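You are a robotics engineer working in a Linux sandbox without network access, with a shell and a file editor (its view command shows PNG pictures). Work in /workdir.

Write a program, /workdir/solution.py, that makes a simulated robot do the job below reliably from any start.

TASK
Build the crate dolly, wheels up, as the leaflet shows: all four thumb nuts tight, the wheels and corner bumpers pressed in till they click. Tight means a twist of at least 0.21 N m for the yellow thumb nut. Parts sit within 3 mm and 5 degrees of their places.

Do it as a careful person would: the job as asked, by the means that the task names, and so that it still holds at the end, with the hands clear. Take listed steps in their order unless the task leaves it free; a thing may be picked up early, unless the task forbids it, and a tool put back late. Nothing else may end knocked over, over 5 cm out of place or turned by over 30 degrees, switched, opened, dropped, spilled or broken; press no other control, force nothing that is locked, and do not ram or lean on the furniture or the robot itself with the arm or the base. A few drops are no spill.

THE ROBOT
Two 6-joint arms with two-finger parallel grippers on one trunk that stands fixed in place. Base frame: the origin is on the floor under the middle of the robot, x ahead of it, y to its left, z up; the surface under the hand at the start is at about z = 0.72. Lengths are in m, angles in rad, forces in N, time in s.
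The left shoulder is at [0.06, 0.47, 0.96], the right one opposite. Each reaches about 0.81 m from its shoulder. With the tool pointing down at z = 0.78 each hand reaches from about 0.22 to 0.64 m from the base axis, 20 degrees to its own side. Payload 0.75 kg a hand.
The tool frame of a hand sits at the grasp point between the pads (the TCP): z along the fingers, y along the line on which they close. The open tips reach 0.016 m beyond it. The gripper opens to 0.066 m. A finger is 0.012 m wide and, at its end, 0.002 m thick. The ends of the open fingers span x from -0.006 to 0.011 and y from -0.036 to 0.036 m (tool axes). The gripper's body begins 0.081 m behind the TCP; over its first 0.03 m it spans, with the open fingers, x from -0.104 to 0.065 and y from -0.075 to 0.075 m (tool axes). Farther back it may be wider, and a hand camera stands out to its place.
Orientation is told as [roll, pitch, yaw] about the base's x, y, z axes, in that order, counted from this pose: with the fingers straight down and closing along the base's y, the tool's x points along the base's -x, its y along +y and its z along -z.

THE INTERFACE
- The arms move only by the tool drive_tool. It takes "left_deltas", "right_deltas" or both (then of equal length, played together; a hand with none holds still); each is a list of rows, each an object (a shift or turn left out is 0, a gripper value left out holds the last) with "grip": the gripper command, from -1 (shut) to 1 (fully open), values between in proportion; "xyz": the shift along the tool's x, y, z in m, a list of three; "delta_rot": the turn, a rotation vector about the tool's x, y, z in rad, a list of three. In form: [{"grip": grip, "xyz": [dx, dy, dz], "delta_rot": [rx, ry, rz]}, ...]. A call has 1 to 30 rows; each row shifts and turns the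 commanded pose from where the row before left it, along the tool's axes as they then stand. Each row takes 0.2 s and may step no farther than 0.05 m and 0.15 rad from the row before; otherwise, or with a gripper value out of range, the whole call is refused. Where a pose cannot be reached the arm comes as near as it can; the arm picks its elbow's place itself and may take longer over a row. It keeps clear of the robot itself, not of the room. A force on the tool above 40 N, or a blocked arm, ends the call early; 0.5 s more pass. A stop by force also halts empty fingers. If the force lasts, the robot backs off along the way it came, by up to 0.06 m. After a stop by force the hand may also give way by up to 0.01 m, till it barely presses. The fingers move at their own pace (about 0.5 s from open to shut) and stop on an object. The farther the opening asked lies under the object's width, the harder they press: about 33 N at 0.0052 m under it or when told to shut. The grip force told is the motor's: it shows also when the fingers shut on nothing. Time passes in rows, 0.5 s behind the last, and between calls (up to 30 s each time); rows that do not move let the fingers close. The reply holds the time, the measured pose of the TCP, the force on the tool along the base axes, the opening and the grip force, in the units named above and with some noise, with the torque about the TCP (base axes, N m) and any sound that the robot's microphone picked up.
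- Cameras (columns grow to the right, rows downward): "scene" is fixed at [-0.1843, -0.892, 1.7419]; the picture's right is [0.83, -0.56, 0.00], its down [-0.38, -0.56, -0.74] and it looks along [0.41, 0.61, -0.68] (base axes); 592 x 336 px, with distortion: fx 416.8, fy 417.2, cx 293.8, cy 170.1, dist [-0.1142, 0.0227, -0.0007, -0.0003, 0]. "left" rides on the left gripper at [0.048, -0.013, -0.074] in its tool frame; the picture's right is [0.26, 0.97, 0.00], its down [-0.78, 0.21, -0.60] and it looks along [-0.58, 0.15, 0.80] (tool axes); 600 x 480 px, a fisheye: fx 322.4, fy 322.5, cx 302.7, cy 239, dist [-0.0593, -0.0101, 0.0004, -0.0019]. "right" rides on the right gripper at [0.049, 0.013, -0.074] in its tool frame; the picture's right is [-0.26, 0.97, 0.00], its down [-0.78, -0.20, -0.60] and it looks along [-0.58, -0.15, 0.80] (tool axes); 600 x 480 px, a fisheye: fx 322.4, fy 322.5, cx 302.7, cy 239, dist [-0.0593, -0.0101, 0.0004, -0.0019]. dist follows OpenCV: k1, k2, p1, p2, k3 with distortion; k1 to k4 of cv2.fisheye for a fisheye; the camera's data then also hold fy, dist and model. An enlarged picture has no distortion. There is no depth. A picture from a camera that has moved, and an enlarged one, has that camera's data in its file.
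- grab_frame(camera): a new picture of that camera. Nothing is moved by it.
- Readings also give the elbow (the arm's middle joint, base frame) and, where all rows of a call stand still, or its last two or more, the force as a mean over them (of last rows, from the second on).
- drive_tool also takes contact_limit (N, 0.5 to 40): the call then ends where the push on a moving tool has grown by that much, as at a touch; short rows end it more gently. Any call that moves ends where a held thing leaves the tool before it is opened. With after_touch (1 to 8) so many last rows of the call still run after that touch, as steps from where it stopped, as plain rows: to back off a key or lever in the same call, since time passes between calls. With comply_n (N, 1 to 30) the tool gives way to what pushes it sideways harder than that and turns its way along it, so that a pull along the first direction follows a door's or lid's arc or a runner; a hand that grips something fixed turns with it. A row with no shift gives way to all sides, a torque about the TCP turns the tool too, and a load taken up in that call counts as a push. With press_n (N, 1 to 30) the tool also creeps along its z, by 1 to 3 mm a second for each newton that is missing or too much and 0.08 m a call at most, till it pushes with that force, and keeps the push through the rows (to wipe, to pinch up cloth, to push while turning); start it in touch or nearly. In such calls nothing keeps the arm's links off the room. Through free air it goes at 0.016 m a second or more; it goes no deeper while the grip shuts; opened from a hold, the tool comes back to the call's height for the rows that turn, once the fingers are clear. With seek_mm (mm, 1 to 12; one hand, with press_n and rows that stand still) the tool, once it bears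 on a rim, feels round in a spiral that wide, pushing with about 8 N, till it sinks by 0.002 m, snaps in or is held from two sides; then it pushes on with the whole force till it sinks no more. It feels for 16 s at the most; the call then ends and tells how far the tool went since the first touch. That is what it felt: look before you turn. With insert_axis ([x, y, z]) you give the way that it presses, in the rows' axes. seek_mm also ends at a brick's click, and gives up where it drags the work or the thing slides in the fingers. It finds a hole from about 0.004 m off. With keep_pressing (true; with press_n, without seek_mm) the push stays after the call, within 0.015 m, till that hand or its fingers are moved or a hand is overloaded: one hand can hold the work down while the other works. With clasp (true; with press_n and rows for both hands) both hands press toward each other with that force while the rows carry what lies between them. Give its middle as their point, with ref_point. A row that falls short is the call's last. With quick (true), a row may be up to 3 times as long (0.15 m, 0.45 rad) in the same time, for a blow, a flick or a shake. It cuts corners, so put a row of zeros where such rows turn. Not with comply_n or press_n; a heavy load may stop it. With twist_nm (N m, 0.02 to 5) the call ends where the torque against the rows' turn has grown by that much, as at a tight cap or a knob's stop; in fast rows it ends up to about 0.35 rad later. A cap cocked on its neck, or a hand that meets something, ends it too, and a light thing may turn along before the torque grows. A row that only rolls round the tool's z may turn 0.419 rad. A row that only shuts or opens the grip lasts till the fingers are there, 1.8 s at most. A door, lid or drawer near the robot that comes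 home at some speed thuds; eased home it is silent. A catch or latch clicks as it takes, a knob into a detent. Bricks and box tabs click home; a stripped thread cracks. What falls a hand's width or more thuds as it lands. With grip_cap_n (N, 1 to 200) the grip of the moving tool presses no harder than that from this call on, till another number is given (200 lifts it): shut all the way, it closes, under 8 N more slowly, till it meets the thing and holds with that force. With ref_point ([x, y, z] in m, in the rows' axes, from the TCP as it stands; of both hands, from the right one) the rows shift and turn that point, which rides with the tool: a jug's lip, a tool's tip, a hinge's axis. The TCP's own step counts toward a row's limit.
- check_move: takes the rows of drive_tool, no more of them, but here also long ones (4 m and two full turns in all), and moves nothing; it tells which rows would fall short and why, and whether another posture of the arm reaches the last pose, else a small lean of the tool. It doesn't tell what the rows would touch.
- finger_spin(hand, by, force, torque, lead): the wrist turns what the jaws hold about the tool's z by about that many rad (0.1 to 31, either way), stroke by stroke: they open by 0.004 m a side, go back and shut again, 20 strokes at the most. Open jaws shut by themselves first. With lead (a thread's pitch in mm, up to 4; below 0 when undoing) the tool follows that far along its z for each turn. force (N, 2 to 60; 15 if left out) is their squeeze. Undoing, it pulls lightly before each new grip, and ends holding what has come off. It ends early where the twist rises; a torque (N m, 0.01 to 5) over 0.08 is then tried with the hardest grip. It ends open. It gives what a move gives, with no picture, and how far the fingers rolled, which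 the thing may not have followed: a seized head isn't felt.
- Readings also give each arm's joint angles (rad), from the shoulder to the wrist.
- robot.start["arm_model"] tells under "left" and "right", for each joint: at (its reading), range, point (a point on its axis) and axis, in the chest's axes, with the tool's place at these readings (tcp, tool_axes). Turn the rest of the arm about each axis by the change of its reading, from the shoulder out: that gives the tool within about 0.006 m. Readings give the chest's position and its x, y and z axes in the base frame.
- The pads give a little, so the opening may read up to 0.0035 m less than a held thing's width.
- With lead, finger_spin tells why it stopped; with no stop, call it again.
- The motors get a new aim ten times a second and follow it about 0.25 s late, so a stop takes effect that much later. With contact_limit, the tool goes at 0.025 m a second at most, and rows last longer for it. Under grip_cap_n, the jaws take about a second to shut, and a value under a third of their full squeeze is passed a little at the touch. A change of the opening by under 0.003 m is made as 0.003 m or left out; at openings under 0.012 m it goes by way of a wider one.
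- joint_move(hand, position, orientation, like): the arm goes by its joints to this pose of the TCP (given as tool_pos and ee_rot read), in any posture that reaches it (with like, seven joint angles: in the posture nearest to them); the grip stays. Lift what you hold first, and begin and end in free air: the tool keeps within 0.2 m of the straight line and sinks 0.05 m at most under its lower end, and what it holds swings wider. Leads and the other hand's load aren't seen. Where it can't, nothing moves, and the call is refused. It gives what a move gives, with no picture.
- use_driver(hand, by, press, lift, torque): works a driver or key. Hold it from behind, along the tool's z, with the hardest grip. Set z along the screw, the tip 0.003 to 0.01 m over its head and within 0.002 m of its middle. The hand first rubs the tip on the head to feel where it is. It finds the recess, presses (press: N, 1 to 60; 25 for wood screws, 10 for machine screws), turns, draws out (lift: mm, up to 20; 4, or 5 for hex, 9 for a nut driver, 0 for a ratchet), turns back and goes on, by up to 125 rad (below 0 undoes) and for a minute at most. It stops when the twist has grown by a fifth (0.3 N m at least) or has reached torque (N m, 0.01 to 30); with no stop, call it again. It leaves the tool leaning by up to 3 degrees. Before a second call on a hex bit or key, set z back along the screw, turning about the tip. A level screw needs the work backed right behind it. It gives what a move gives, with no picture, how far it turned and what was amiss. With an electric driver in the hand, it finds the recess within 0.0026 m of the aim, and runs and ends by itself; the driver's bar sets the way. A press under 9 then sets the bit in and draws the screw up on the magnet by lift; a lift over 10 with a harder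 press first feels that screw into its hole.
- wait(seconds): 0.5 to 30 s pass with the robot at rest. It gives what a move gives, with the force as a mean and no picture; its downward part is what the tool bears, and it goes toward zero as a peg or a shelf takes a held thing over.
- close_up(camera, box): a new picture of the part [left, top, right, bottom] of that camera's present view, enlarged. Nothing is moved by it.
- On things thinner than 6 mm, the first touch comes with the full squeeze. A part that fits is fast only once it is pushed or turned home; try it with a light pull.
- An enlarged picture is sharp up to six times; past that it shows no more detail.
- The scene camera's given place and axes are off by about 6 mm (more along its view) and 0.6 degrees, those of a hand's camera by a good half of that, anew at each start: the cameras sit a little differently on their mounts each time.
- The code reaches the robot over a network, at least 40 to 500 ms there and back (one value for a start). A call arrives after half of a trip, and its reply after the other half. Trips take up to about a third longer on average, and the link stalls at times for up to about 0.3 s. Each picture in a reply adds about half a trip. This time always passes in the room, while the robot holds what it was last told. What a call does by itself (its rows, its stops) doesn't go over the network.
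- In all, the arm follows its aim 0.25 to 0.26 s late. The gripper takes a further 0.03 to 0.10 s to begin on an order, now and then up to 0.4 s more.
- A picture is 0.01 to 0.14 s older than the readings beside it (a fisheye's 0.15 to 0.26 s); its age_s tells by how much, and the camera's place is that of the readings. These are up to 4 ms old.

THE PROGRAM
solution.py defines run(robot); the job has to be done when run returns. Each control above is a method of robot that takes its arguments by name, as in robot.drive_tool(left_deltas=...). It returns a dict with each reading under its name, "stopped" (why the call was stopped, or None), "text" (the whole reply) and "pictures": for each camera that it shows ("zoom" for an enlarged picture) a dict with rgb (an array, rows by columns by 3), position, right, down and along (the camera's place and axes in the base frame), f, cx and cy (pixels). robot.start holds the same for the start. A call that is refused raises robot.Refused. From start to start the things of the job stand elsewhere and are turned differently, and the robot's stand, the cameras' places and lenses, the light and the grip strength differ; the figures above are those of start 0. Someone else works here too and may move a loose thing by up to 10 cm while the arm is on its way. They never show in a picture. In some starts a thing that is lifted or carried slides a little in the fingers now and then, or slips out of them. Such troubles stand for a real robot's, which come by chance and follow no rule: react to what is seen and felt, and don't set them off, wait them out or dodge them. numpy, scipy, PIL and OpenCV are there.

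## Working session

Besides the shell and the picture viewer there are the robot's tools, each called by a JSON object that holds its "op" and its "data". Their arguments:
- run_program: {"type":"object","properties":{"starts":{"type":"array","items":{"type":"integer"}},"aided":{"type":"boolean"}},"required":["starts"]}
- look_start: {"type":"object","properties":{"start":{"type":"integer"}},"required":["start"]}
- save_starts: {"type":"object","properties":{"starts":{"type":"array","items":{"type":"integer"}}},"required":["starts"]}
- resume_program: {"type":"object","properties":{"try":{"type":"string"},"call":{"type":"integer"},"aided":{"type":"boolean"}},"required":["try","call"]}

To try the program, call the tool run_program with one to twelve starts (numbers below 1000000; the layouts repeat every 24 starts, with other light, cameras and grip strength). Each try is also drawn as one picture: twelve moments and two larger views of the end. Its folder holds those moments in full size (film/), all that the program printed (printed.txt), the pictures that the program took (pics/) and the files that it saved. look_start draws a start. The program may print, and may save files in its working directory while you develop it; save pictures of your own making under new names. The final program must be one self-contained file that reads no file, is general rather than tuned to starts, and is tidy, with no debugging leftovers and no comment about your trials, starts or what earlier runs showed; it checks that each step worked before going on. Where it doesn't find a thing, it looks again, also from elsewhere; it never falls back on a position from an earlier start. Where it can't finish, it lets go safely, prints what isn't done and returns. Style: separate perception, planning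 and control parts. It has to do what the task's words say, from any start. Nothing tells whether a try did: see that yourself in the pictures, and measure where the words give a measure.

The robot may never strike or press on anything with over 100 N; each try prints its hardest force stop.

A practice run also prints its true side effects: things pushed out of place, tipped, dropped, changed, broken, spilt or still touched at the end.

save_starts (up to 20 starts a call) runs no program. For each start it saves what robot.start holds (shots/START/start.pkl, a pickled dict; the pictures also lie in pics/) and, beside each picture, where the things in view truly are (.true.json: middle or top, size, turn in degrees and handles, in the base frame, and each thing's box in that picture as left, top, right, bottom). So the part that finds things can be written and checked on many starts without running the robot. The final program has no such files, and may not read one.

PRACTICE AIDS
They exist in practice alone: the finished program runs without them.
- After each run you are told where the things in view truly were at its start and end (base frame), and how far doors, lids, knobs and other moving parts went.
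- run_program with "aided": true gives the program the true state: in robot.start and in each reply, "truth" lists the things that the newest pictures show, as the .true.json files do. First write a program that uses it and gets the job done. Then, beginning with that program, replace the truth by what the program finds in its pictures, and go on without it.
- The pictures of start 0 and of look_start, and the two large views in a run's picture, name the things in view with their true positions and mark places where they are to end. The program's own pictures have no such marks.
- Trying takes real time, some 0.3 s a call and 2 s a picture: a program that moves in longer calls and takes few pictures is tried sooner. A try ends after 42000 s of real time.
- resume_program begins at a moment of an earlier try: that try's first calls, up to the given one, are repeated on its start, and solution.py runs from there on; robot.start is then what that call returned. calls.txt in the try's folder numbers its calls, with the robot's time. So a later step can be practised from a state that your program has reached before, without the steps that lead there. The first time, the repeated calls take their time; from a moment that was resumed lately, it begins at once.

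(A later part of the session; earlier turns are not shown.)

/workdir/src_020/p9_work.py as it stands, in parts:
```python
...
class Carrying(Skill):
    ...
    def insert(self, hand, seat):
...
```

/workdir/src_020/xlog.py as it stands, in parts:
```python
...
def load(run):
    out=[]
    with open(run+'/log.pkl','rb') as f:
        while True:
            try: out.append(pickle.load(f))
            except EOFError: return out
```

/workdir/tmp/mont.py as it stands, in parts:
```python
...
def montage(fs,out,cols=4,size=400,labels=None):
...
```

```bash
cd /workdir/src; cat p9_work.py
```

```text
from p6_sight import *
from p8_plan import *
# ======================================================================
# Control: the skills
# ======================================================================

class Mover:
    """Takes the hands through free air, one at a time while the other waits at its side."""

    def __init__(self, rig, world):
        self.rig, self.world = rig, world

    def parking(self, hand):
        return tool_pose(0, 0, (0.3, math.copysign(0.5, hand.chain.shoulder[1]), 0.94))

    def park(self, hand):
        if not hand.parked:
            self.go(hand, self.parking(hand))
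            hand.parked = True

    def go(self, hand, goal):
        relief, hand.parked = Relief(self.world), False
        tools = route(hand, hand.tool, goal, relief)
        if not tools:
            legs = route(hand, hand.tool, self.parking(hand), relief), route(hand, self.parking(hand), goal, relief)
            if not all(legs):
                raise Trouble("there is no free way for the hand")
            tools = legs[0] + legs[1]
        hand.trim *= 0.5
        hand.follow(tools, still=2)
        if np.linalg.norm(hand.miss(goal)[:3]) > 14 * MM:
            note("LARGE MISS", hand.miss(goal) * 1000)  #D
            hand.restart()
        note("go", hand.side, len(tools), goal[:3, 3] * 1000, "lean %.0f" % (math.acos(-goal[2, 2]) / DEG), "q", hand.q * 10, "miss", hand.miss(goal) * 1000)  #D

    def travel(self, hand, goal):
        for other in self.rig.hands.values():
            if other is not hand:
                self.park(other)
        self.go(hand, goal)

    def hover(self, hand, goal):
        """Travel to a pose from which the hand is to go down."""
        goal = within_reach(hand.chain, goal)
        self.travel(hand, goal)
        hand.settle(goal, within=3.5 * MM, turn_within=0.04, tries=3)

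    def rise(self, hand, height):
        hand.move(within_reach(hand.chain, shifted(hand.tool, height * EZ)), step=0.008, free=False)


class Skill:
    def __init__(self, rig, world, sight, mover):
        self.rig, self.world, self.sight, self.mover = rig, world, sight, mover

    def touched_deck(self):
        """The deck lies loose: it may have slid a little, or rocked on the blocks."""
        self.rig.belief.loosen("deck", spreads(0.7, 0.1, 0.002, 0.004))

    def verify(self, view, seat, rise):
        """The pose on the deck of the seat's part, which must show there at about this height."""
        frame, support = self.sight.refit(view, seat.part, spreads(1, 2, 0.015, 0.015),
                                          self.world.deck @ shifted(seat.local, rise * EZ))
        local = inverse(self.world.deck) @ frame
        note("  verify", seat.kind, seat.name, np.array(seat.misfit(local)) * 1000)  #D
        if support < Sight.GONE or not seat.holds(local):
            self.world.forget(seat.part)
            raise Trouble(f"the {seat.name} {seat.kind} is not on its seat")
        return local


class Carrying(Skill):
    """Picks a part up and puts it on a seat or down at a spot."""

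    ENTRIES = {"brace": STUD_HEIGHT, "fork": STUD_HEIGHT - BRACE_THICKNESS, "wheel": 34 * MM, "bumper": PEG_HEIGHT,
               "nut": STUD_HEIGHT - BRACE_THICKNESS - PLATE_THICKNESS}

    def run(self, step):
        self.pick(step.hand, step.part, step.grip, SYMMETRIES[step.part.kind][step.turn] @ step.grip.tool)
        if step.seat:
            self.insert(step.hand, step.seat)
        else:
            self.put_down(step.hand, step.spot)

    def pick(self, hand, part, grip, hold):
        def goal(rise=0.0):
            return shifted(self.world.frame(part) @ hold, rise * EZ)

        def find(within):
            if not self.sight.locate(self.sight.look(hand), part, within):
                self.world.forget(part)
                raise Trouble(f"the {part.kind} is no longer there")
            if pose_costs(hand, goal()[None], grip.fingers, relief, slack=4 * MM)[0] == np.inf:
                raise Trouble(f"the {part.kind} lies otherwise than it seemed")

        relief = Relief(self.world, [part])
        hand.grip(grip.opening)
        self.mover.hover(hand, goal(HOVER))
        find(4)
        hand.move(goal(16 * MM), step=0.01)
        find(1.5)
        hand.settle(goal(12 * MM), within=1.2 * MM, weights=(1, 1, 0.4), tries=3)
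        hand.move(goal(), step=0.004)
        hand.settle(goal(), within=1 * MM, tries=2)
        note("  at grip", hand.miss(goal()) * 1000)  #D
        hand.grip(0)
        note("  gripped", hand.width * 1000, hand.squeeze)  #D
        if not -4 * MM < hand.width - grip.width < 1.5 * MM:
            self.let_go(hand, grip.opening)
            part.score *= 0.8
            raise Trouble(f"the fingers did not close on the {part.kind}")
        self.world.put(part, self.world.frame(part), hand.side)
        part.local[:3, 3] -= EY * carry(part.local, MIDDLES[part.kind] * (0, 0, 1))[1]
        hand.load, part.width = part, grip.width
        self.mover.rise(hand, 30 * MM)

    def let_go(self, hand, opening):
        hand.release(opening)
        hand.load = None
        self.mover.rise(hand, 35 * MM)

    def turned_for(self, hand, carrier, local):
        """Of the poses of the load that look the same as this one, that which suits the hand best."""
        part = hand.load
        costs = grip_costs(hand, part.kind, self.world.carrier_frame(carrier) @ local, Relief(self.world),
                           [Grip(inverse(part.local), part.width)], slack=4 * MM)[0]
        if costs.min() == np.inf:
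            raise Trouble(f"the {part.kind} cannot be put there as it is held")
        return local @ SYMMETRIES[part.kind][costs.argmin()]

    def sight_load(self, hand, carrier, within):
        view = self.sight.look_at_deck(hand) if carrier == "deck" else self.sight.look(hand)
        hand.check_load()
        if not self.sight.locate_load(view, within) and not self.sight.locate_load(view, 3 * within):
            note("LOAD NOT SEEN")  #D

    def approach(self, hand, carrier, local, entry):
        """Bring the load to just above its place; gives the tool's pose for any height over that."""
        local = self.turned_for(hand, carrier, local)

        def goal(rise):
            return self.world.carrier_frame(carrier) @ shifted(local, rise * EZ) @ inverse(hand.load.local)

        self.mover.hover(hand, goal(HOVER))
        self.sight_load(hand, carrier, 3)
        if hand.chain.stretch(goal(entry)) > LONGEST + 5 * MM:
            raise Trouble(f"the {hand.load.kind} has slid too far in the hand")
        hand.move(goal(entry + 5 * MM), step=0.008)
        return goal

    def insert(self, hand, seat):
        part, entry = hand.load, self.ENTRIES[seat.kind]
        rest = UNFASTENED[seat.kind] * (seat.kind == "nut")
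        goal = self.approach(hand, "deck", seat.local, entry)
        for attempt in range(3):
            self.sight_load(hand, "deck", 0.8)
            hand.settle(goal(entry + 2.5 * MM), within=0.6 * MM, turn_within=0.008, weights=(1, 1, 0.3), tries=6,
                        point=carry(part.local, (0, 0, 0)))
            note("  lined up", hand.miss(goal(entry + 2.5 * MM), carry(part.local, (0, 0, 0))) * 1000)  #D
            clicks = self.rig.clicks
            self.lower(hand, goal, seat, entry, rest)
            self.touched_deck()
            self.sight_load(hand, "deck", 1.5)
            note("  down", np.array(seat.misfit(inverse(self.world.deck) @ self.world.frame(part))) * 1000, hand.force)  #D
            if seat.holds(inverse(self.world.deck) @ self.world.frame(part)):
                break
            hand.move(goal(entry + 6 * MM), step=0.005, free=False)
        else:
            raise Trouble(f"the {seat.name} {seat.kind} does not go on")
        self.world.seat(part, seat, rest)
        seat.done |= self.rig.clicks > clicks
        self.let_go(hand, min(part.width + 13 * MM, FULL_WIDTH))
        self.verify(self.sight.look_at_deck(hand), seat, rest)

    def lower(self, hand, goal, seat, entry, rest):
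        """Go down in stages, and feel for the hole where the load does not follow."""
        def lag(rise):
            return (inverse(self.world.deck) @ self.world.frame(hand.load))[2, 3] - seat.local[2, 3] - rise

        for rise in np.linspace(entry, rest - 3 * MM, math.ceil((entry - rest) / (8 * MM)) + 1)[1:]:
            if lag(rise) > 0:
                hand.move(goal(rise), step=0.002, free=False)
            note("  lower", rise * 1000, "lag", lag(rise) * 1000, hand.force)  #D
            if lag(max(rise, rest)) > 3.5 * MM:
                hand.seek(-self.world.deck[:3, 2])
                note("  SEEK", lag(rise) * 1000, hand.force)  #D
                if lag(max(rise, rest)) > 3.5 * MM:
                    return

    def put_down(self, hand, spot):
        part = hand.load
        goal = self.approach(hand, spot.carrier, spot.local, 5 * MM)
        hand.settle(goal(8 * MM), within=1.2 * MM, weights=(1, 1, 0.4), tries=3)
        hand.move(goal(-2 * MM), step=0.003, free=False)
        self.world.put(part, self.world.frame(part), spot.carrier)
        part.regrips += 1
        self.let_go(hand, min(part.width + 13 * MM, FULL_WIDTH))
        if not self.sight.locate(self.sight.look(hand), part, 3):
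            self.world.forget(part)

    def abandon(self, hand):
        """Lower the load onto whatever is under it, and let go."""
        part = hand.load
        gap = Relief(self.world).gaps(self.world.frame(part), PART_POINTS[part.kind], Relief.TIGHT)
        self.world.forget(part)
        try:
            hand.move(shifted(hand.tool, -gap * EZ), step=0.005, free=False)
        finally:
            self.let_go(hand, min(part.width + 13 * MM, FULL_WIDTH))


class Screwing(Skill):
    """Runs a nut down with the wrist, stroke by stroke, till the wrist feels it grow tight."""

    PITCH, OPENING, UNSURE = 1.25 * MM, 42 * MM, 2.1 * MM
    ROLL, LONG_STEP, SHORT_STEP = 2.7, 0.4, 0.08
    SEATED = 0.28
    TIGHT = {1: 0.48, 2: 0.41, 7: 0.31}

    def run(self, step):
        hand, seat = step.hand, step.seat
        hand.grip(self.OPENING)
        self.mover.hover(hand, self.tool(hand, seat, HOVER))
        self.measure(hand, seat)
        hand.move(self.tool(hand, seat, 16 * MM), step=0.01)
        height, stalls = self.measure(hand, seat), 0
        hand.settle(self.tool(hand, seat, 14 * MM), within=1.5 * MM, weights=(1, 1, 0.4), tries=3)
        hand.move(self.tool(hand, seat), step=0.004)
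        while stalls < 3 and not self.stroke(hand, seat, height):
            hand.roll(-self.ROLL - hand.goal[5])
            before, height = height, self.measure(hand, seat)
            stalls += before - height < 0.25 * self.PITCH
        self.mover.rise(hand, 35 * MM)
        seat.leeway += 0.5 * MM
        if stalls == 3 or self.measure(hand, seat) > 1.1 * MM + seat.leeway:
            raise Trouble(f"the {seat.name} nut does not run home")
        seat.done = True

    def measure(self, hand, seat):
        """How far the nut still is above its seat."""
        local = self.verify(self.sight.look_at_deck(hand), seat, seat.misfit(seat.part.local)[1])
        seat.part.local = shifted(seat.local, max(0, seat.misfit(local)[1]) * EZ)
        return seat.misfit(local)[1]

    def tool(self, hand, seat, rise=0.0):
        """The tool round the nut, with the last joint turned back for a stroke."""
        frame = self.world.deck @ shifted(seat.part.local, rise * EZ)
        return frame @ spinning_pose((hand.chain.solve(frame @ spinning_pose(0))[5] + self.ROLL) / DEG)

    def stroke(self, hand, seat, height):
        """Grip the nut, bear down on it and turn it; tells whether it is tight."""
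        free = (height - self.UNSURE) / self.PITCH * 2 * math.pi
        hand.settle(self.tool(hand, seat), within=0.9 * MM, tries=3)
        hand.grip(0)
        try:
            hand.follow([self.tool(hand, seat, -1.2 * MM if free > 2 * self.ROLL else -3.5 * MM)], still=0, free=False)
            return self.turn(hand, free)
        finally:
            hand.release(self.OPENING)
            self.touched_deck()

    def turn(self, hand, free):
        """Turn to the end of the stroke: at one go as far as the nut is sure to run free, then by feel."""
        step, twists = max(free, self.SHORT_STEP), [0.0]
        while hand.goal[5] < self.ROLL - 0.01:
            hand.roll(min(step, self.ROLL - hand.goal[5]))
            twists.append(-hand.torque @ hand.tool[:3, 2])
            note("  turn %.2f lag %.0f twist %.2f" % (hand.goal[5], (hand.goal - hand.q)[5] * 1000, twists[-1]), hand.force, hand.width * 1000)  #D
            if any(min(twists[-count:]) > twist for count, twist in self.TIGHT.items()):
                return True
            step = self.SHORT_STEP if twists[-1] > self.SEATED else self.LONG_STEP
        return False


class Pressing(Skill):
    """Presses a wheel or a bumper home with the fingertips till it clicks."""

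    FORCES = (10, 17, 23, 28, 32, 36)
    MOST = 33

    def run(self, step):
        hand, seat = step.hand, step.seat

        def goal(rise):
            return self.world.deck @ pose(seat.local[:3, 3] + rise * EZ) @ step.tool

        hand.grip(PRESS_OPENINGS[seat.kind])
        self.mover.hover(hand, goal(20 * MM))
        self.verify(self.sight.look_at_deck(hand), seat, 0.0)
        hand.settle(goal(5 * MM), within=1 * MM, weights=(1, 1, 0.4), tries=4)
        hand.move(goal(0), step=0.003, free=False)
        clicks = self.rig.clicks
        for force in self.FORCES:
            hand.push(goal(0), -force * self.world.deck[:3, 2], (TIP_MIDDLE, 0, TIP))
            note("  press", force, hand.force, hand.torque, "miss", hand.miss(goal(0), (TIP_MIDDLE, 0, TIP)) * 1000, self.rig.clicks - clicks)  #D
            if self.rig.clicks > clicks or hand.force[2] > self.MOST:
                break
        seat.done = self.rig.clicks > clicks
        hand.move(goal(0), step=0.01, free=False)
        self.touched_deck()
        self.mover.rise(hand, 25 * MM)
        if not seat.done:
            raise Trouble(f"the {seat.name} {seat.kind} has not clicked")


class Shifting(Skill):
    """Moves the deck with both hands by its near pegs, with that edge raised over the blocks."""

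    TILT, PEG_WIDTH, OPENING = 0.11, 11.4 * MM, 30 * MM

    def run(self, step):
        world, hands = self.world, list(self.rig.hands.values())
        for hand in hands:
            self.mover.park(hand)
        for hand in hands:
            self.reach(hand)
        self.rig.grip(hands, 0)
        note("  pegs", [hand.width * 1000 for hand in hands])  #D
        holds = {hand: inverse(world.deck) @ hand.tool for hand in hands}
        start = self.station(holds)
        try:
            if any(abs(hand.width - self.PEG_WIDTH) > 3 * MM for hand in hands):
                raise Trouble("the fingers did not close on the pegs")
            self.lead(holds, lifted_deck(start, self.TILT), 0.004)
            self.lead(holds, lifted_deck(step.station, self.TILT), 0.006)
            self.lead(holds, lifted_deck(2 * np.array(step.station) - self.station(holds), self.TILT), 0.002)
        finally:
            self.set_down(holds)

    def reach(self, hand):
        def goal(rise):
            return self.world.deck @ tool_pose(0, 8, (-PEG_X, math.copysign(PEG_Y, hand.chain.shoulder[1]), 2 * MM + rise))

        hand.grip(self.OPENING)
        self.mover.go(hand, within_reach(hand.chain, goal(HOVER)))
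        self.sight.look_at_deck(hand)
        hand.move(goal(16 * MM), step=0.008)
        self.sight.look_at_deck(hand)
        hand.settle(goal(14 * MM), within=1.2 * MM, tries=3)
        hand.move(goal(0), step=0.004)
        hand.settle(goal(0), within=1 * MM, tries=2)

    def station(self, holds):
        """Where the deck is on the mat, by the hands that hold it."""
        return np.mean([(inverse(self.world.mat) @ hand.tool @ inverse(hold))[:2, 3] for hand, hold in holds.items()], axis=0)

    def lead(self, holds, local, step):
        frames = line(self.world.deck, self.world.mat @ local, step, 0.012)
        self.rig.belief.frames["deck"] = frames[-1]
        self.rig.drive({hand: hand.aims([frame @ hold for frame in frames]) for hand, hold in holds.items()})
        note("  lead", self.station(holds) * 1000, [(hand.miss(frames[-1] @ hold) * 1000, hand.force) for hand, hold in holds.items()])  #D

    def set_down(self, holds):
        station = self.station(holds)
        resting = resting_deck(station)
        self.lead(holds, twisted(resting, np.r_[0, 0, -1 * MM, 0, 0, 0]), 0.004)
        self.rig.grip(holds, self.OPENING)
        self.rig.belief.place("deck", self.world.mat @ resting, spreads(3, 1, 0.012, 0.01))
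        for hand in holds:
            self.mover.rise(hand, 50 * MM)
        for hand in holds:
            self.sight.look_at_deck(hand)
        note("  deck at", twist_between(resting, inverse(self.world.mat) @ self.world.deck) * 1000, "from", station * 1000)  #D
```

```bash
cd /workdir/src; cat p10_job.py devlog.py xlog.py replay.py dev.py; cat ../tmp/ed.py ../tmp/t_plan.py
```

```text
from p9_work import *
from devlog import checkpoint  #D
from contextlib import suppress
# ======================================================================
# The job
# ======================================================================

class Scout(Skill):
    """Looks over the table from above."""

    PLACES = [(0.02, 0.12), (None, 0.10), (None, 0.30), (None, 0.50), (0.04, 0.50), (0.02, 0.30), (0.17, 0.30), (0.18, 0.50)]

    def points(self, side):
        """Points to look at on one side: over the mat, beside it, and along the table's front."""
        x, y = self.world.mat[:2, 3]
        sign = 1 if side == "left" else -1
        return [np.array([TABLE_LOW[0] + 0.1 if ahead is None else x + ahead, y + sign * aside, MAT_TOP])
                for ahead, aside in self.PLACES]

    def view(self, point, kinds=KINDS[1:], thorough=False, away=0.24, swing=0.0):
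        for hand in sorted(self.rig.hands.values(), key=lambda hand: -hand.chain.shoulder[1] * (point[1] - self.world.mat[1, 3])):
            tool = viewpoint(hand, point, away, swing)
            if tool is not None:
                hand.grip(FULL_WIDTH) if hand.width < FULL_WIDTH - 3 * MM else None
                self.mover.travel(hand, tool)
                view = self.sight.look(hand)
                self.sight.scan(view, kinds, thorough)
                return view

    def survey(self):
        for side in ("right", "left"):
            for point in self.points(side):
                self.view(point)

    def search(self, kind, attempt):
        """Look for missing parts, first where one was seen last, and each time from another side."""
        points = self.points("left") + self.points("right") + [self.world.deck[:3, 3] + (x, y, 0) for x in (-0.06, 0.06) for y in (-0.1, 0.1)]
        last = self.world.last_seen.get(kind)
        if last is not None:
            last = np.r_[last[:2], MAT_TOP]
            points = [last] + sorted(points, key=lambda point: distance(point, last))
        missing = self.world.missing(kind)
        for point in points:
            self.view(point, [kind], True, (0.22, 0.19, 0.26)[attempt % 3], (0.0, 0.9, -0.9)[attempt % 3])
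            if self.world.missing(kind) < missing:
                return True
        return False

    def find_deck(self):
        views = [View(self.rig.robot.grab_frame(camera="scene")["pictures"]["scene"])]
        for side, hand in self.rig.hands.items():
            self.mover.travel(hand, viewpoint(hand, self.points(side)[0], 0.32))
            views.append(self.sight.take(hand))
        deck = find_deck(views)[1]
        station = (inverse(self.world.mat) @ deck)[:2, 3]
        resting = self.world.mat @ resting_deck(station)
        yaw = turn_vector(deck @ inverse(resting))[2]
        self.rig.belief.place("deck", twisted(resting, np.r_[0, 0, 0, 0, 0, yaw]), spreads(12, 1.5, 0.015, 0.04))
        self.world.deck_found = True
        self.sight.look_at_deck(hand)


class Job:
    MOST_STEPS, MOST_TROUBLES = 130, 40

    def __init__(self, robot):
        self.rig = Rig(robot)
        self.world = World(self.rig.belief)
        self.sight = Sight(self.rig, self.world)
        self.mover = Mover(self.rig, self.world)
        self.planner = Planner(self.rig.hands, self.world)
        self.scout, self.carrying, self.screwing, self.pressing, self.shifting = (
            skill(self.rig, self.world, self.sight, self.mover) for skill in (Scout, Carrying, Screwing, Pressing, Shifting))
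        self.searches = Counter()
        self.troubles = self.unloadings = 0

    def begin(self):
        self.sight.place_deck_and_mat(self.rig.robot.start["pictures"])
        for hand in self.rig.hands.values():
            hand.restart()
        self.scout.survey()

    def build(self):
        for _ in range(self.MOST_STEPS):
            if not self.world.stages() or self.troubles >= self.MOST_TROUBLES:
                return
            checkpoint(self)  #D
            step = None
            try:
                if self.tidy_up() or self.find_missing():
                    continue
                step, self.unloadings = self.planner.next_step(self.world.stages()), 0
                note("STEP", describe(step))  #D
                if not step:
                    return
                self.skill_for(step).run(step)
            except Trouble as trouble:
                note("TROUBLE", trouble)  #D
                self.troubles += 1
                if step:
                    self.planner.blame(step)

    def skill_for(self, step):
        if isinstance(step, Fasten):
            return self.screwing if step.seat.kind == "nut" else self.pressing
        return self.carrying if isinstance(step, Carry) else self.shifting

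    def tidy_up(self):
        """Deal with what a failed step has left: a lost load, a lost deck, a load that is still held."""
        for hand in self.rig.hands.values():
            if hand.load and not hand.holds_load():
                self.world.forget(hand.load)
                hand.load = None
                return True
        if not self.world.deck_found:
            self.scout.find_deck()
            return True
        for hand in self.rig.hands.values():
            if hand.load:
                self.unload(hand)
                return True
        return False

    def unload(self, hand):
        """Put the load down at a free spot; failing that twice, just where it is."""
        self.unloadings += 1
        step = self.planner.spot_for_load(hand) if self.unloadings < 3 else None
        if step:
            self.carrying.put_down(hand, step.spot)
        else:
            self.carrying.abandon(hand)

    def find_missing(self):
        """Look for parts that are not accounted for; for those of later steps only once."""
        needed = self.world.stages()[0][0].kind
        for kind in KINDS:
            if self.world.missing(kind) > 0 and self.searches[kind] < (4 if kind == needed else 1):
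                note("SEARCH", kind, self.searches[kind])  #D
                self.searches[kind] += 1
                if self.scout.search(kind, self.searches[kind] - 1):
                    self.searches[kind] = 0
                return True
        return False

    def finish(self):
        """Let go of what is still held, take the hands clear, and tell what is left to do."""
        for hand in self.rig.hands.values():
            with suppress(Trouble):
                if hand.load:
                    self.carrying.abandon(hand)
                self.mover.park(hand)
        undone = [f"{seat.name} {seat.kind}" for seat in self.world.seats if not seat.done]
        print("Not done: " + ", ".join(undone) if undone else "The dolly is built.")


def describe(step):  #D
    if isinstance(step, Carry):  #D
        return "carry %s %s %s grip %d cost %.1f to %s" % (step.hand.side, step.part.kind, step.part.local[:3, 3] * 1000, GRIPS[step.part.kind].index(step.grip), step.cost, step.seat.name if step.seat else (step.spot.carrier, step.spot.local[:3, 3] * 1000))  #D
    return "fasten %s %s %s cost %.1f" % (step.hand.side, step.seat.kind, step.seat.name, step.cost) if isinstance(step, Fasten) else str(step)  #D


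def run(robot):
    cv2.setNumThreads(1)
    job = Job(robot)
    job.begin()
    job.build()
    job.finish()
"""development logging"""
import numpy as np, time
np.set_printoptions(precision=1,suppress=True,linewidth=220)
class S: f=None; robot=None; n=0; pictures=False; last=None
def note(*a):
    if S.f is None: return
    a=['%.2f'%x if isinstance(x,(float,np.floating)) else x for x in a]
    print(getattr(S.robot,'_n',''),*a,file=S.f,flush=True)
def show(view,tag,bodies,others=()):
    if not S.pictures: return
    import cv2
    from dev import overlay
    S.n+=1; cv2.imwrite('o%04d_%s%d.jpg'%(getattr(S.robot,'_n',0),tag,S.n%10),overlay(view,bodies,others),[cv2.IMWRITE_JPEG_QUALITY,80])
def checkpoint(job):
    import pickle
    if S.f is None: return
    r=job.rig.robot; job.rig.robot=None
    pickle.dump(job,open('s%04d.pkl'%r._n,'wb')); job.rig.robot=r
    note('CHECKPOINT t=%.0f cpu=%.0f'%(r._time,time.process_time()))
    if S.last and S.last(job): raise SystemExit
def start(robot,pictures=False,state=None,last=None):
    import pickle
    from xlog import Logged
    S.f=open('x.txt','w'); S.robot=Logged(robot); S.pictures=pictures; S.last=last
    if state:
        job=pickle.load(open(state,'rb')); job.rig.robot=S.robot; S.robot._n=int(state[-8:-4]); return job
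    return S.robot
"""development logger: wraps the robot, keeps every call and reply in log.pkl"""
import pickle, time
class Logged:
    def __init__(s, robot):
        s._r=robot; s.start=robot.start; s.Refused=robot.Refused; s._f=open('log.pkl','wb'); s._n=0; s._time=0; s._t=time.time(); s._limit=9000; s._dump('start',{},robot.start)
    def _dump(s,name,kw,r):
        r={k:v for k,v in r.items()}
        r['pictures']={c:{a:b for a,b in p.items() if a!='rgb'} for c,p in r.get('pictures',{}).items()}
        pickle.dump((s._n,name,kw,r,time.time()-s._t),s._f); s._f.flush()
    def __getattr__(s,name):
        f=getattr(s._r,name)
        def call(**kw):
            if time.time()-s._t>s._limit: raise SystemExit('wall time')
            r=f(**kw); s._n+=1; s._time=r.get('time',s._time); s._dump(name,kw,r); return r
        return call
def load(run):
    out=[]
    with open(run+'/log.pkl','rb') as f:
        while True:
            try: out.append(pickle.load(f))
            except EOFError: return out
"""development: look at the pictures of a logged run again"""
import sys,time,pickle,glob,os,json
from p6_sight import *
from dev import overlay,montage
from xlog import load
cv2.setNumThreads(1)
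np.set_printoptions(precision=1,suppress=True,linewidth=220)
class Fake: pass
def pic(f):
    p=json.load(open(f[:-4]+'.json')); p['rgb']=cv2.imread(f)[:,:,::-1].copy(); return p
def replay(run):
    d=glob.glob(f'/workdir/runs/{run}')[0]; log=load(d); fs=sorted(glob.glob(d+'/pics/*.png'))
    r=Fake(); r.start=log[0][3]
    for f in fs[:3]: r.start['pictures'][os.path.basename(f)[4:-4]]=pic(f)
    rig=Rig(r); w=World(rig.belief); s=Sight(rig,w)
    def frames():
        k=3
        for n,name,kw,rep,t in log[1:]:
            if name in('grab_frame','close_up'):
                f=fs[k]; k+=1
                if kw['camera']!='scene' and name=='grab_frame': yield n,rig.hands[kw['camera']],pic(f)
            elif 'left_width' in rep: rig.read(rep)
    return r,rig,w,s,frames()
def begin(r,rig,w,s):
    vs=[s.take(rig.hands[c],r.start['pictures'][c]) for c in SIDES]
    sc,D=find_deck(vs+[View(r.start['pictures']['scene'])])
    rig.belief.place('deck',D,[.015,.015,.0003,.001,.001,.04]); rig.belief.place('mat',D@inverse(DECK_HOME),[.003,.003,.0003,.0005,.0005,.005])
    C=rig.belief.covariance; a,b=rig.belief.slots['deck'],rig.belief.slots['mat']
    T=np.diag([1,1,0,0,0,1.])@C[a,a]; C[b,b]+=T; C[a,b]=C[b,a]=T
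    for y in (-.172,.172): w.parts.append(Part('brace','mat',pose((BLOCK_X,y,BLOCK_HEIGHT))))
    return vs
import json,glob,cv2,numpy as np,sys
from p0_base import *
from p1_shape import *
from p3_view import *
def rundir(r): return sorted(glob.glob(f'/workdir/runs/{r}*'))[0]
def picture(r,n,cam='*'):
    f=glob.glob(f'{rundir(r)}/pics/{n:03d}_{cam}.png')[0]
    p=json.load(open(f[:-4]+'.json')); p['rgb']=cv2.imread(f)[:,:,::-1].copy(); return p
def overlay(view,bodies,others=(),scale=1.0,box=None,gamma=0.75,spacing=3):
    im=(255*(view.rgb[:,:,::-1]/255.)**gamma).astype(np.uint8)
    x0,y0=(box[0],box[1]) if box else (0,0)
    if box: im=im[box[1]:box[3],box[0]:box[2]]
    im=cv2.resize(im,None,fx=scale,fy=scale,interpolation=cv2.INTER_CUBIC)
    if bodies:
        o=Outline(view,bodies,others,spacing=spacing)
        if len(o):
            off,st=o.edges_found(3); w=(st/(1+(off/1.05)**2)**2).max(1)
            for p,ww in zip(o.pixels,w):
                q=((p-(x0,y0)+0.5)*scale-0.5)*16
                cv2.circle(im,(int(q[0]),int(q[1])),12,(0,255,0) if ww>0.3 else (0,0,255),-1,cv2.LINE_AA,4)
    return im
sys.path.insert(0,'/workdir/tmp')
from mont import montage
def sub(path, old, new):
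    path='/workdir/src/'+path
    s=open(path).read()
    assert s.count(old)==1, (path, old, s.count(old))
    open(path,'w').write(s.replace(old,new))
def between(path, a, b, new):
    path='/workdir/src/'+path
    s=open(path).read()
    assert s.count(a)==1, (path, a, s.count(a))
    i=s.index(a); j=s.index(b,i+1) if b else len(s)
    open(path,'w').write(s[:i]+new+s[j:])
import sys; sys.path.insert(0,'/workdir/src')
from replay import *
from p8_plan import *
from truth import truth
OFF={0:(0,0),2:(0,0),9:(0,0),11:(0,0),17:(0,0),1:(0,-.05),4:(0,.05),20:(0,.05),13:(0,-.1),3:(.05,.05),7:(.05,.05),12:(.05,.05),15:(.05,.05),16:(.05,.05),21:(.05,0),23:(.05,0),8:(.05,-.05),22:(.05,-.05),6:(.05,-.1),5:(.1,.05),14:(.1,.05),18:(.1,.1),19:(.1,-.05),10:(.1,-.1)}
def setup(lay,off=None):
    r,rig,w,s,frames=replay('017_start24'); o=OFF[lay] if off is None else off
    M=pose((.441+o[0],-.03+o[1],.726)); rig.belief.frames['mat']=M; rig.belief.frames['deck']=M@DECK_HOME
    _,parts=pickle.load(open(f'/workdir/tmp/layout{lay}.pkl','rb'))
    for y in (-.172,.172): w.parts.append(Part('brace','mat',pose((BLOCK_X,y,BLOCK_HEIGHT)),.8))
    for k,F in parts:
        if k=='brace' or (k!='wheel' and F[2,2]<.7) or F[0,3]+.441+OFF[lay][0]<.243: continue
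        w.parts.append(Part(k,'mat',F,.8))
    return rig,w
def lean(T): return math.degrees(math.acos(-T[2,2]))
def sim(lay,off=None):
    rig,w=setup(lay,off); P=Planner(rig.hands,w); out=[]; t=time.time(); at={s:tool_pose(0,0,(.3,.5*g,.95)) for s,g in (('left',1),('right',-1))}
    out.append(str([len(w.loose(k)) for k in KINDS])); rises=[]
    def go(h,T):
        r=route(h,at[h.side],T,Relief(w)); at[h.side]=T
        if r is None: out.append('NOROUTE')
        elif h.load: rises.append(max(x[2,3] for x in r))
    for n in range(70):
        stages=w.stages()
        if not stages: break
        if not w.loose(stages[0][0].kind) and not any(s.part for s in stages[0]):
            out.append('MISSING '+stages[0][0].kind)
            for s in stages[0]: s.done=True
            continue
        st=P.next_step(stages)
        if st is None:
            out.append('STUCK '+stages[0][0].kind+str([s.name for s in stages[0]])+str([(p.local[:3,3]*1000).round() for p in w.loose(stages[0][0].kind)]))
            for s in stages[0]: s.done=True
        elif isinstance(st,Shift): rig.belief.frames['deck']=w.mat@resting_deck(st.station); out.append('<<%d,%d>>'%tuple(np.round(np.array(st.station)*1000)))
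        elif isinstance(st,Fasten): st.seat.done=True; out.append('f%s%d'%(st.hand.side[0],round(lean(w.deck@st.tool))))
        else:
            h,p=st.hand,st.part; T=w.frame(p)@SYMMETRIES[p.kind][st.turn]@st.grip.tool; a=lean(T); go(h,shifted(T,HOVER*EZ))
            F=w.deck@st.seat.local if st.seat else w.carrier_frame(st.spot.carrier)@st.spot.local
            p.carrier=h.side; p.local=inverse(st.grip.tool); h.load=p; h.width=st.grip.width
            c=grip_costs(h,p.kind,F,Relief(w))[GRIPS[p.kind].index(st.grip)]; T=F@SYMMETRIES[p.kind][c.argmin()]@st.grip.tool; go(h,shifted(T,HOVER*EZ)); h.load=None
            if st.seat:
                w.put(p,F,'deck'); p.seat=st.seat; st.seat.part=p; st.seat.done=p.kind in('brace','fork'); d=''.join(x[0] for x in st.seat.name.split())
            else: w.put(p,F,st.spot.carrier); p.regrips+=1; d='@%s%d,%d'%(st.spot.carrier[0],*np.round(st.spot.local[:2,3]*1000))
            out.append('%s%s:%s%d/%d%s'%(h.side[0].upper(),p.kind[:2],d,round(a),round(lean(T)),'!%.0f'%st.cost if st.cost>6 else ''))
    print(lay,OFF[lay] if off is None else off,'%.0fs n%d top%.0f'%(time.time()-t,n,max(rises)*1000),' '.join(out),flush=True)
if __name__=='__main__':
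    for a in sys.argv[1:]:
        a=a.split(':'); sim(int(a[0]),OFF[int(a[1])] if len(a)>1 else None)
```

```bash
cd /workdir; cat tmp/mont.py | head -30; ls runs/020_start16 | grep -E "^o02[0-3]" | tr '\n' ' '; awk '$1>=195 && $1<=262' runs/020_start16/x.txt | grep -vE "anchor mat" | cut -c1-170
```

```text
import sys,cv2,glob,numpy as np,os
def montage(fs,out,cols=4,size=400,labels=None):
    ims=[]
    for k,f in enumerate(fs):
        i=cv2.imread(f) if isinstance(f,str) else f
        s=size/max(i.shape[:2]); i=cv2.resize(i,None,fx=s,fy=s,interpolation=cv2.INTER_AREA if s<1 else cv2.INTER_CUBIC)
        o=np.zeros((size,size,3),np.uint8); o[:i.shape[0],:i.shape[1]]=i[:size,:size]
        lab=labels[k] if labels else (os.path.basename(f)[:-4] if isinstance(f,str) else str(k))
        cv2.putText(o,lab,(3,14),0,0.5,(0,255,0),1); ims.append(o)
    while len(ims)%cols: ims.append(np.zeros_like(ims[0]))
    cv2.imwrite(out,np.vstack([np.hstack(ims[i:i+cols]) for i in range(0,len(ims),cols)]))
if __name__=='__main__':
    run=glob.glob(f'/workdir/runs/{sys.argv[1]}*')[0]
    ns=[]
    for a in sys.argv[4:]:
        ns+= list(range(int(a.split('-')[0]),int(a.split('-')[1])+1)) if '-' in a else [int(a)]
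    fs=[f for n in ns for f in sorted(glob.glob(f'{run}/pics/{n:03d}_*.png'))]
    montage(fs,'/workdir/tmp/a.png',int(sys.argv[2]),int(sys.argv[3]))
o0208_fork8.jpg o0210_fork9.jpg o0223_fork0.jpg o0225_fork1.jpg o0232_fork2.jpg o0234_fork3.jpg 196 go left 31 [637.2 468.5 803.5] lean 4 q [  0.3  10.    8.   -1.   13.4 -23.1] miss [-0.6 -1.7 -0.7 -4.5  4.2  1.5]
197   refit fork 0.46 258 [-0.5 -0.3  0.7  1.7  0.8 -5. ]
199   refit fork 0.48 332 [ 0.4  0.1  0.5 -4.3 -0.6 -3.1]
203   at grip [-0.4 -1.6  0.8 -1.7  5.3 -1.9]
204   gripped 32.20 32.70
207 go left 31 [337.6 125.4 837.6] lean 3 q [-8.7  4.8 16.5 -0.8 10.3  6.7] miss [ 2.7 -0.2  0.1  3.9 -3.2 -1.5]
208   anchor deck 0.62 998 [ 0.8  0.2  1.6  2.5 -3.4  2.3] 
208   refit fork 0.54 344 [ 0.2 -0.3 -0.  -0.3  1.2  5.6]
210   anchor deck 0.62 1019 [ 0.2 -0.4  0.   0.6 -1.6  0.9] 
210   refit fork 0.48 351 [ 0.  -0.1 -0.1 -0.6 -2.9 -0.6]
215   lined up [ 0.5  0.2 -0.6  2.9 -2.4 -3. ]
216   lower 11.00 lag 3.80 [ 0.2 -0.1  6.7]
217 STOP ['stopped in row 3 (left hand): it sank and bears again, or is held from two sides; the commanded pose is now the measured one']
218   SEEK -4.33 [-2.   1.7 -3.6]
219   lower 4.00 lag 3.33 [-6.7  8.3  3.2]
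220   lower -3.00 lag 8.01 [-4.3  6.9 15.7]
222   SEEK 10.27 [-3.   4.5 -0.7]
223   anchor deck 0.55 1076 [ 0.7 -0.4  0.5  0.9 -2.7 -0. ] 
223   refit fork 0.30 325 [   0.3   -3.6    3.5 -114.6    5.5    7.1]
223   down [10.5  7.2 68. ] [-3.   4.5 -0.7]
225   anchor deck 0.60 1063 [ 0.3  0.   0.5  0.6 -0.7  1.7] 
225   refit fork 0.29 330 [ 0.   0.1  0.  -0.8  0.3  0.8]
228   lined up [-0.3  0.5  0.  -2.6  4.3  0.3]
229   lower 11.00 lag 0.82 [ 1.2 -0.9  3. ]
230   lower 4.00 lag 2.04 [ 1.4 -1.5  3.1]
231   lower -3.00 lag 6.33 [-2.7  2.9 13.3]
232   anchor deck 0.58 1008 [ 0.  -0.3 -0.1 -0.1 -3.1 -1. ] 
232   refit fork 0.41 322 [   0.2    2.3    3.5 -112.8    2.1    6.3]
232   down [  1.    3.8 113.8] [-2.7  2.9 13.3]
234   anchor deck 0.64 1006 [ 0.8  0.1  0.8  0.1 -0.9  0.4] 
234   refit fork 0.45 311 [ -0.3   0.9   0.7 -30.9   3.3 -12.1]
237   lined up [-0.4  0.4  0.1  0.   1.  -1.7]
238   lower 11.00 lag 3.95 [ 1.2 -1.2  6.9]
239 STOP ['stopped in row 3 (left hand): it sank and bears again, or is held from two sides; the commanded pose is now the measured one']
240   SEEK -4.25 [ 0.4 -2.  -2.3]
241   lower 4.00 lag 2.70 [-7.5 11.   7.7]
242   lower -3.00 lag 7.72 [ 0.   0.2 19.2]
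244   SEEK 9.36 [-0.2  1.9 -1.1]
245   anchor deck 0.59 923 [-0.1 -0.4  0.2 -0.1 -3.1  1. ] 
245   refit fork 0.42 298 [   0.5   -1.     5.2 -174.4   -0.8   15.2]
245   down [  4.2   6.8 181.6] [-0.2  1.9 -1.1]
246 TROUBLE the near left fork does not go on
246 CHECKPOINT t=411 cpu=26
247 go left 7 [388.7  86.7 827.3] lean 25 q [-9.4  9.7  8.3  1.9 17.   5.8] miss [ 0.7  0.  -0.6  5.9 -1.6 -4.6]
248   anchor deck 0.64 1009 [ 1.4  0.2  1.2  1.7 -4.9  0.7] 
248   refit fork 0.58 304 [ -0.4   1.2   1.3 -42.   -5.1 -11.3]
256   anchor deck 0.61 1206 [ 0.5  0.2  0.7  0.2 -2.9  0.2] 
256   refit fork 0.57 249 [ 1.5 -1.5  0.   9.5  3.1  7.1]
256 CHECKPOINT t=424 cpu=27
256 STEP carry left fork [-12.8  97.5   6.3] grip 1 cost 2.4 to near left
258 go left 9 [389.1  89.1 835.8] lean 8 q [-8.   6.1 14.3 -1.7 10.3  7.7] miss [-1.4 -0.5 -2.  -1.7  2.6 -0.5]
259   anchor deck 0.53 1354 [ 0.5 -0.   0.3 -1.2  2.8 -1.4] 
259   refit fork 0.54 270 [ 0.1  0.1 -0.3 -8.1  0.1 -0.1]
261   anchor deck 0.54 1367 [ 0.9  0.1 -0.1 -0.9  4.1 -2.5] 
261   refit fork 0.58 331 [-0.3 -0.2 -0.   0.9 -0.3  0.2]
```

```bash
cd /workdir; python3 -c "
import sys; sys.path.insert(0,'tmp')
from mont import montage
import cv2
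fs=['o0210_fork9','o0223_fork0','o0232_fork2','o0234_fork3']
ims=[cv2.imread('runs/020_start16/%s.jpg'%f) for f in fs]
montage(ims,'tmp/a.png',2,700,fs)
"
```

```text
(no output)
```

View /workdir/tmp/a.png

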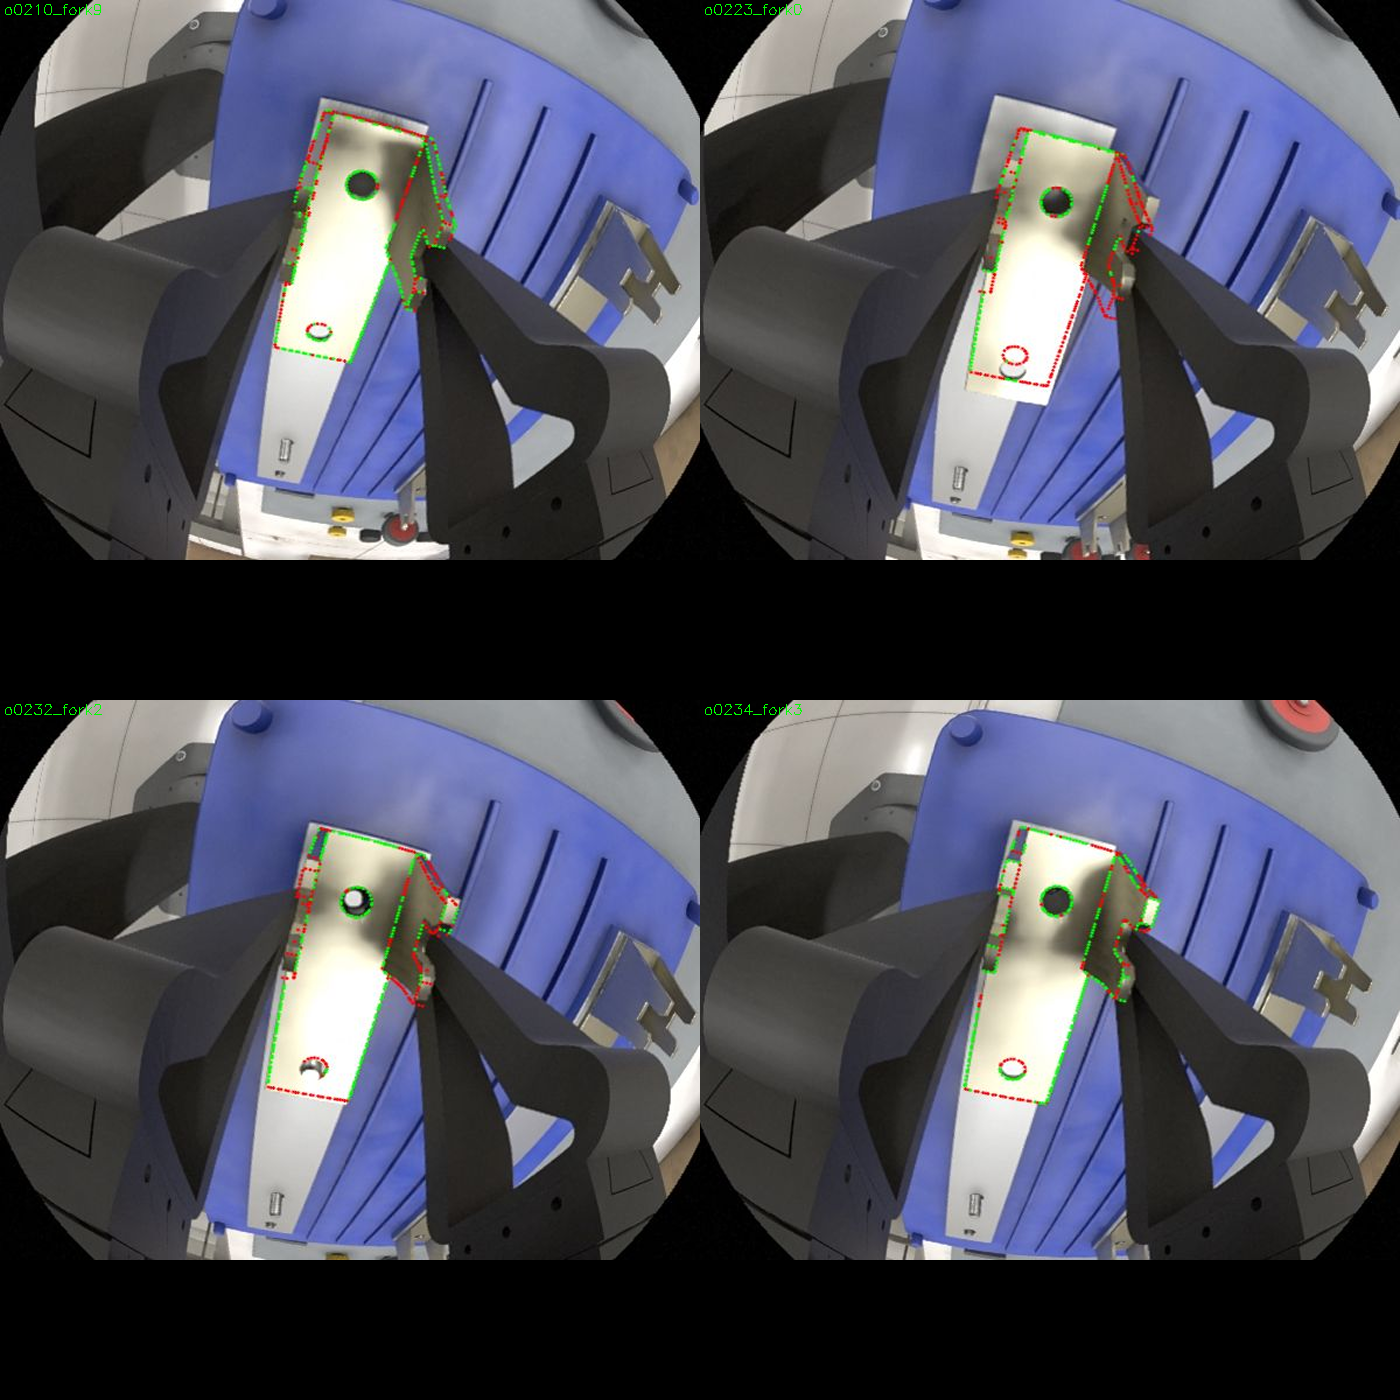

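```bash
cd /workdir; ls runs/020_start16/pics | sed -n '1,3p;60,75p' | tr '\n' ' '; cat > tmp/t_zoom.py <<'E'
import sys,glob,cv2,numpy as np
sys.path.insert(0,'/workdir/src'); sys.path.insert(0,'/workdir/tmp')
from xlog import load
from mont import montage
def pics(run):
    d='/workdir/runs/'+run; log=load(d); fs=sorted(glob.glob(d+'/pics/*.png'))[3:]
    ns=[n for n,name,kw,r,t in log if name in('grab_frame','close_up')]
    return dict(zip(ns,fs))
if __name__=='__main__':
    P=pics(sys.argv[1]); box=[int(v) for v in sys.argv[2].split(',')]
    ns=[int(a) for a in sys.argv[3:]]
    montage([cv2.imread(P[n])[box[1]:box[3],box[0]:box[2]] for n in ns],'/workdir/tmp/a.png',min(3,len(ns)),400,[str(n) for n in ns])
E
python3 tmp/t_zoom.py 020_start16 225,255,325,355 210 223 225 232 234 245
```

```text
000_left.json 000_left.png 000_right.json 107_left.png 109_left.json 109_left.png 116_right.json 116_right.png 118_right.json 118_right.png 134_left.json 134_left.png 135_right.json 135_right.png 140_right.json 140_right.png 142_right.json 142_right.png 149_right.json 
```

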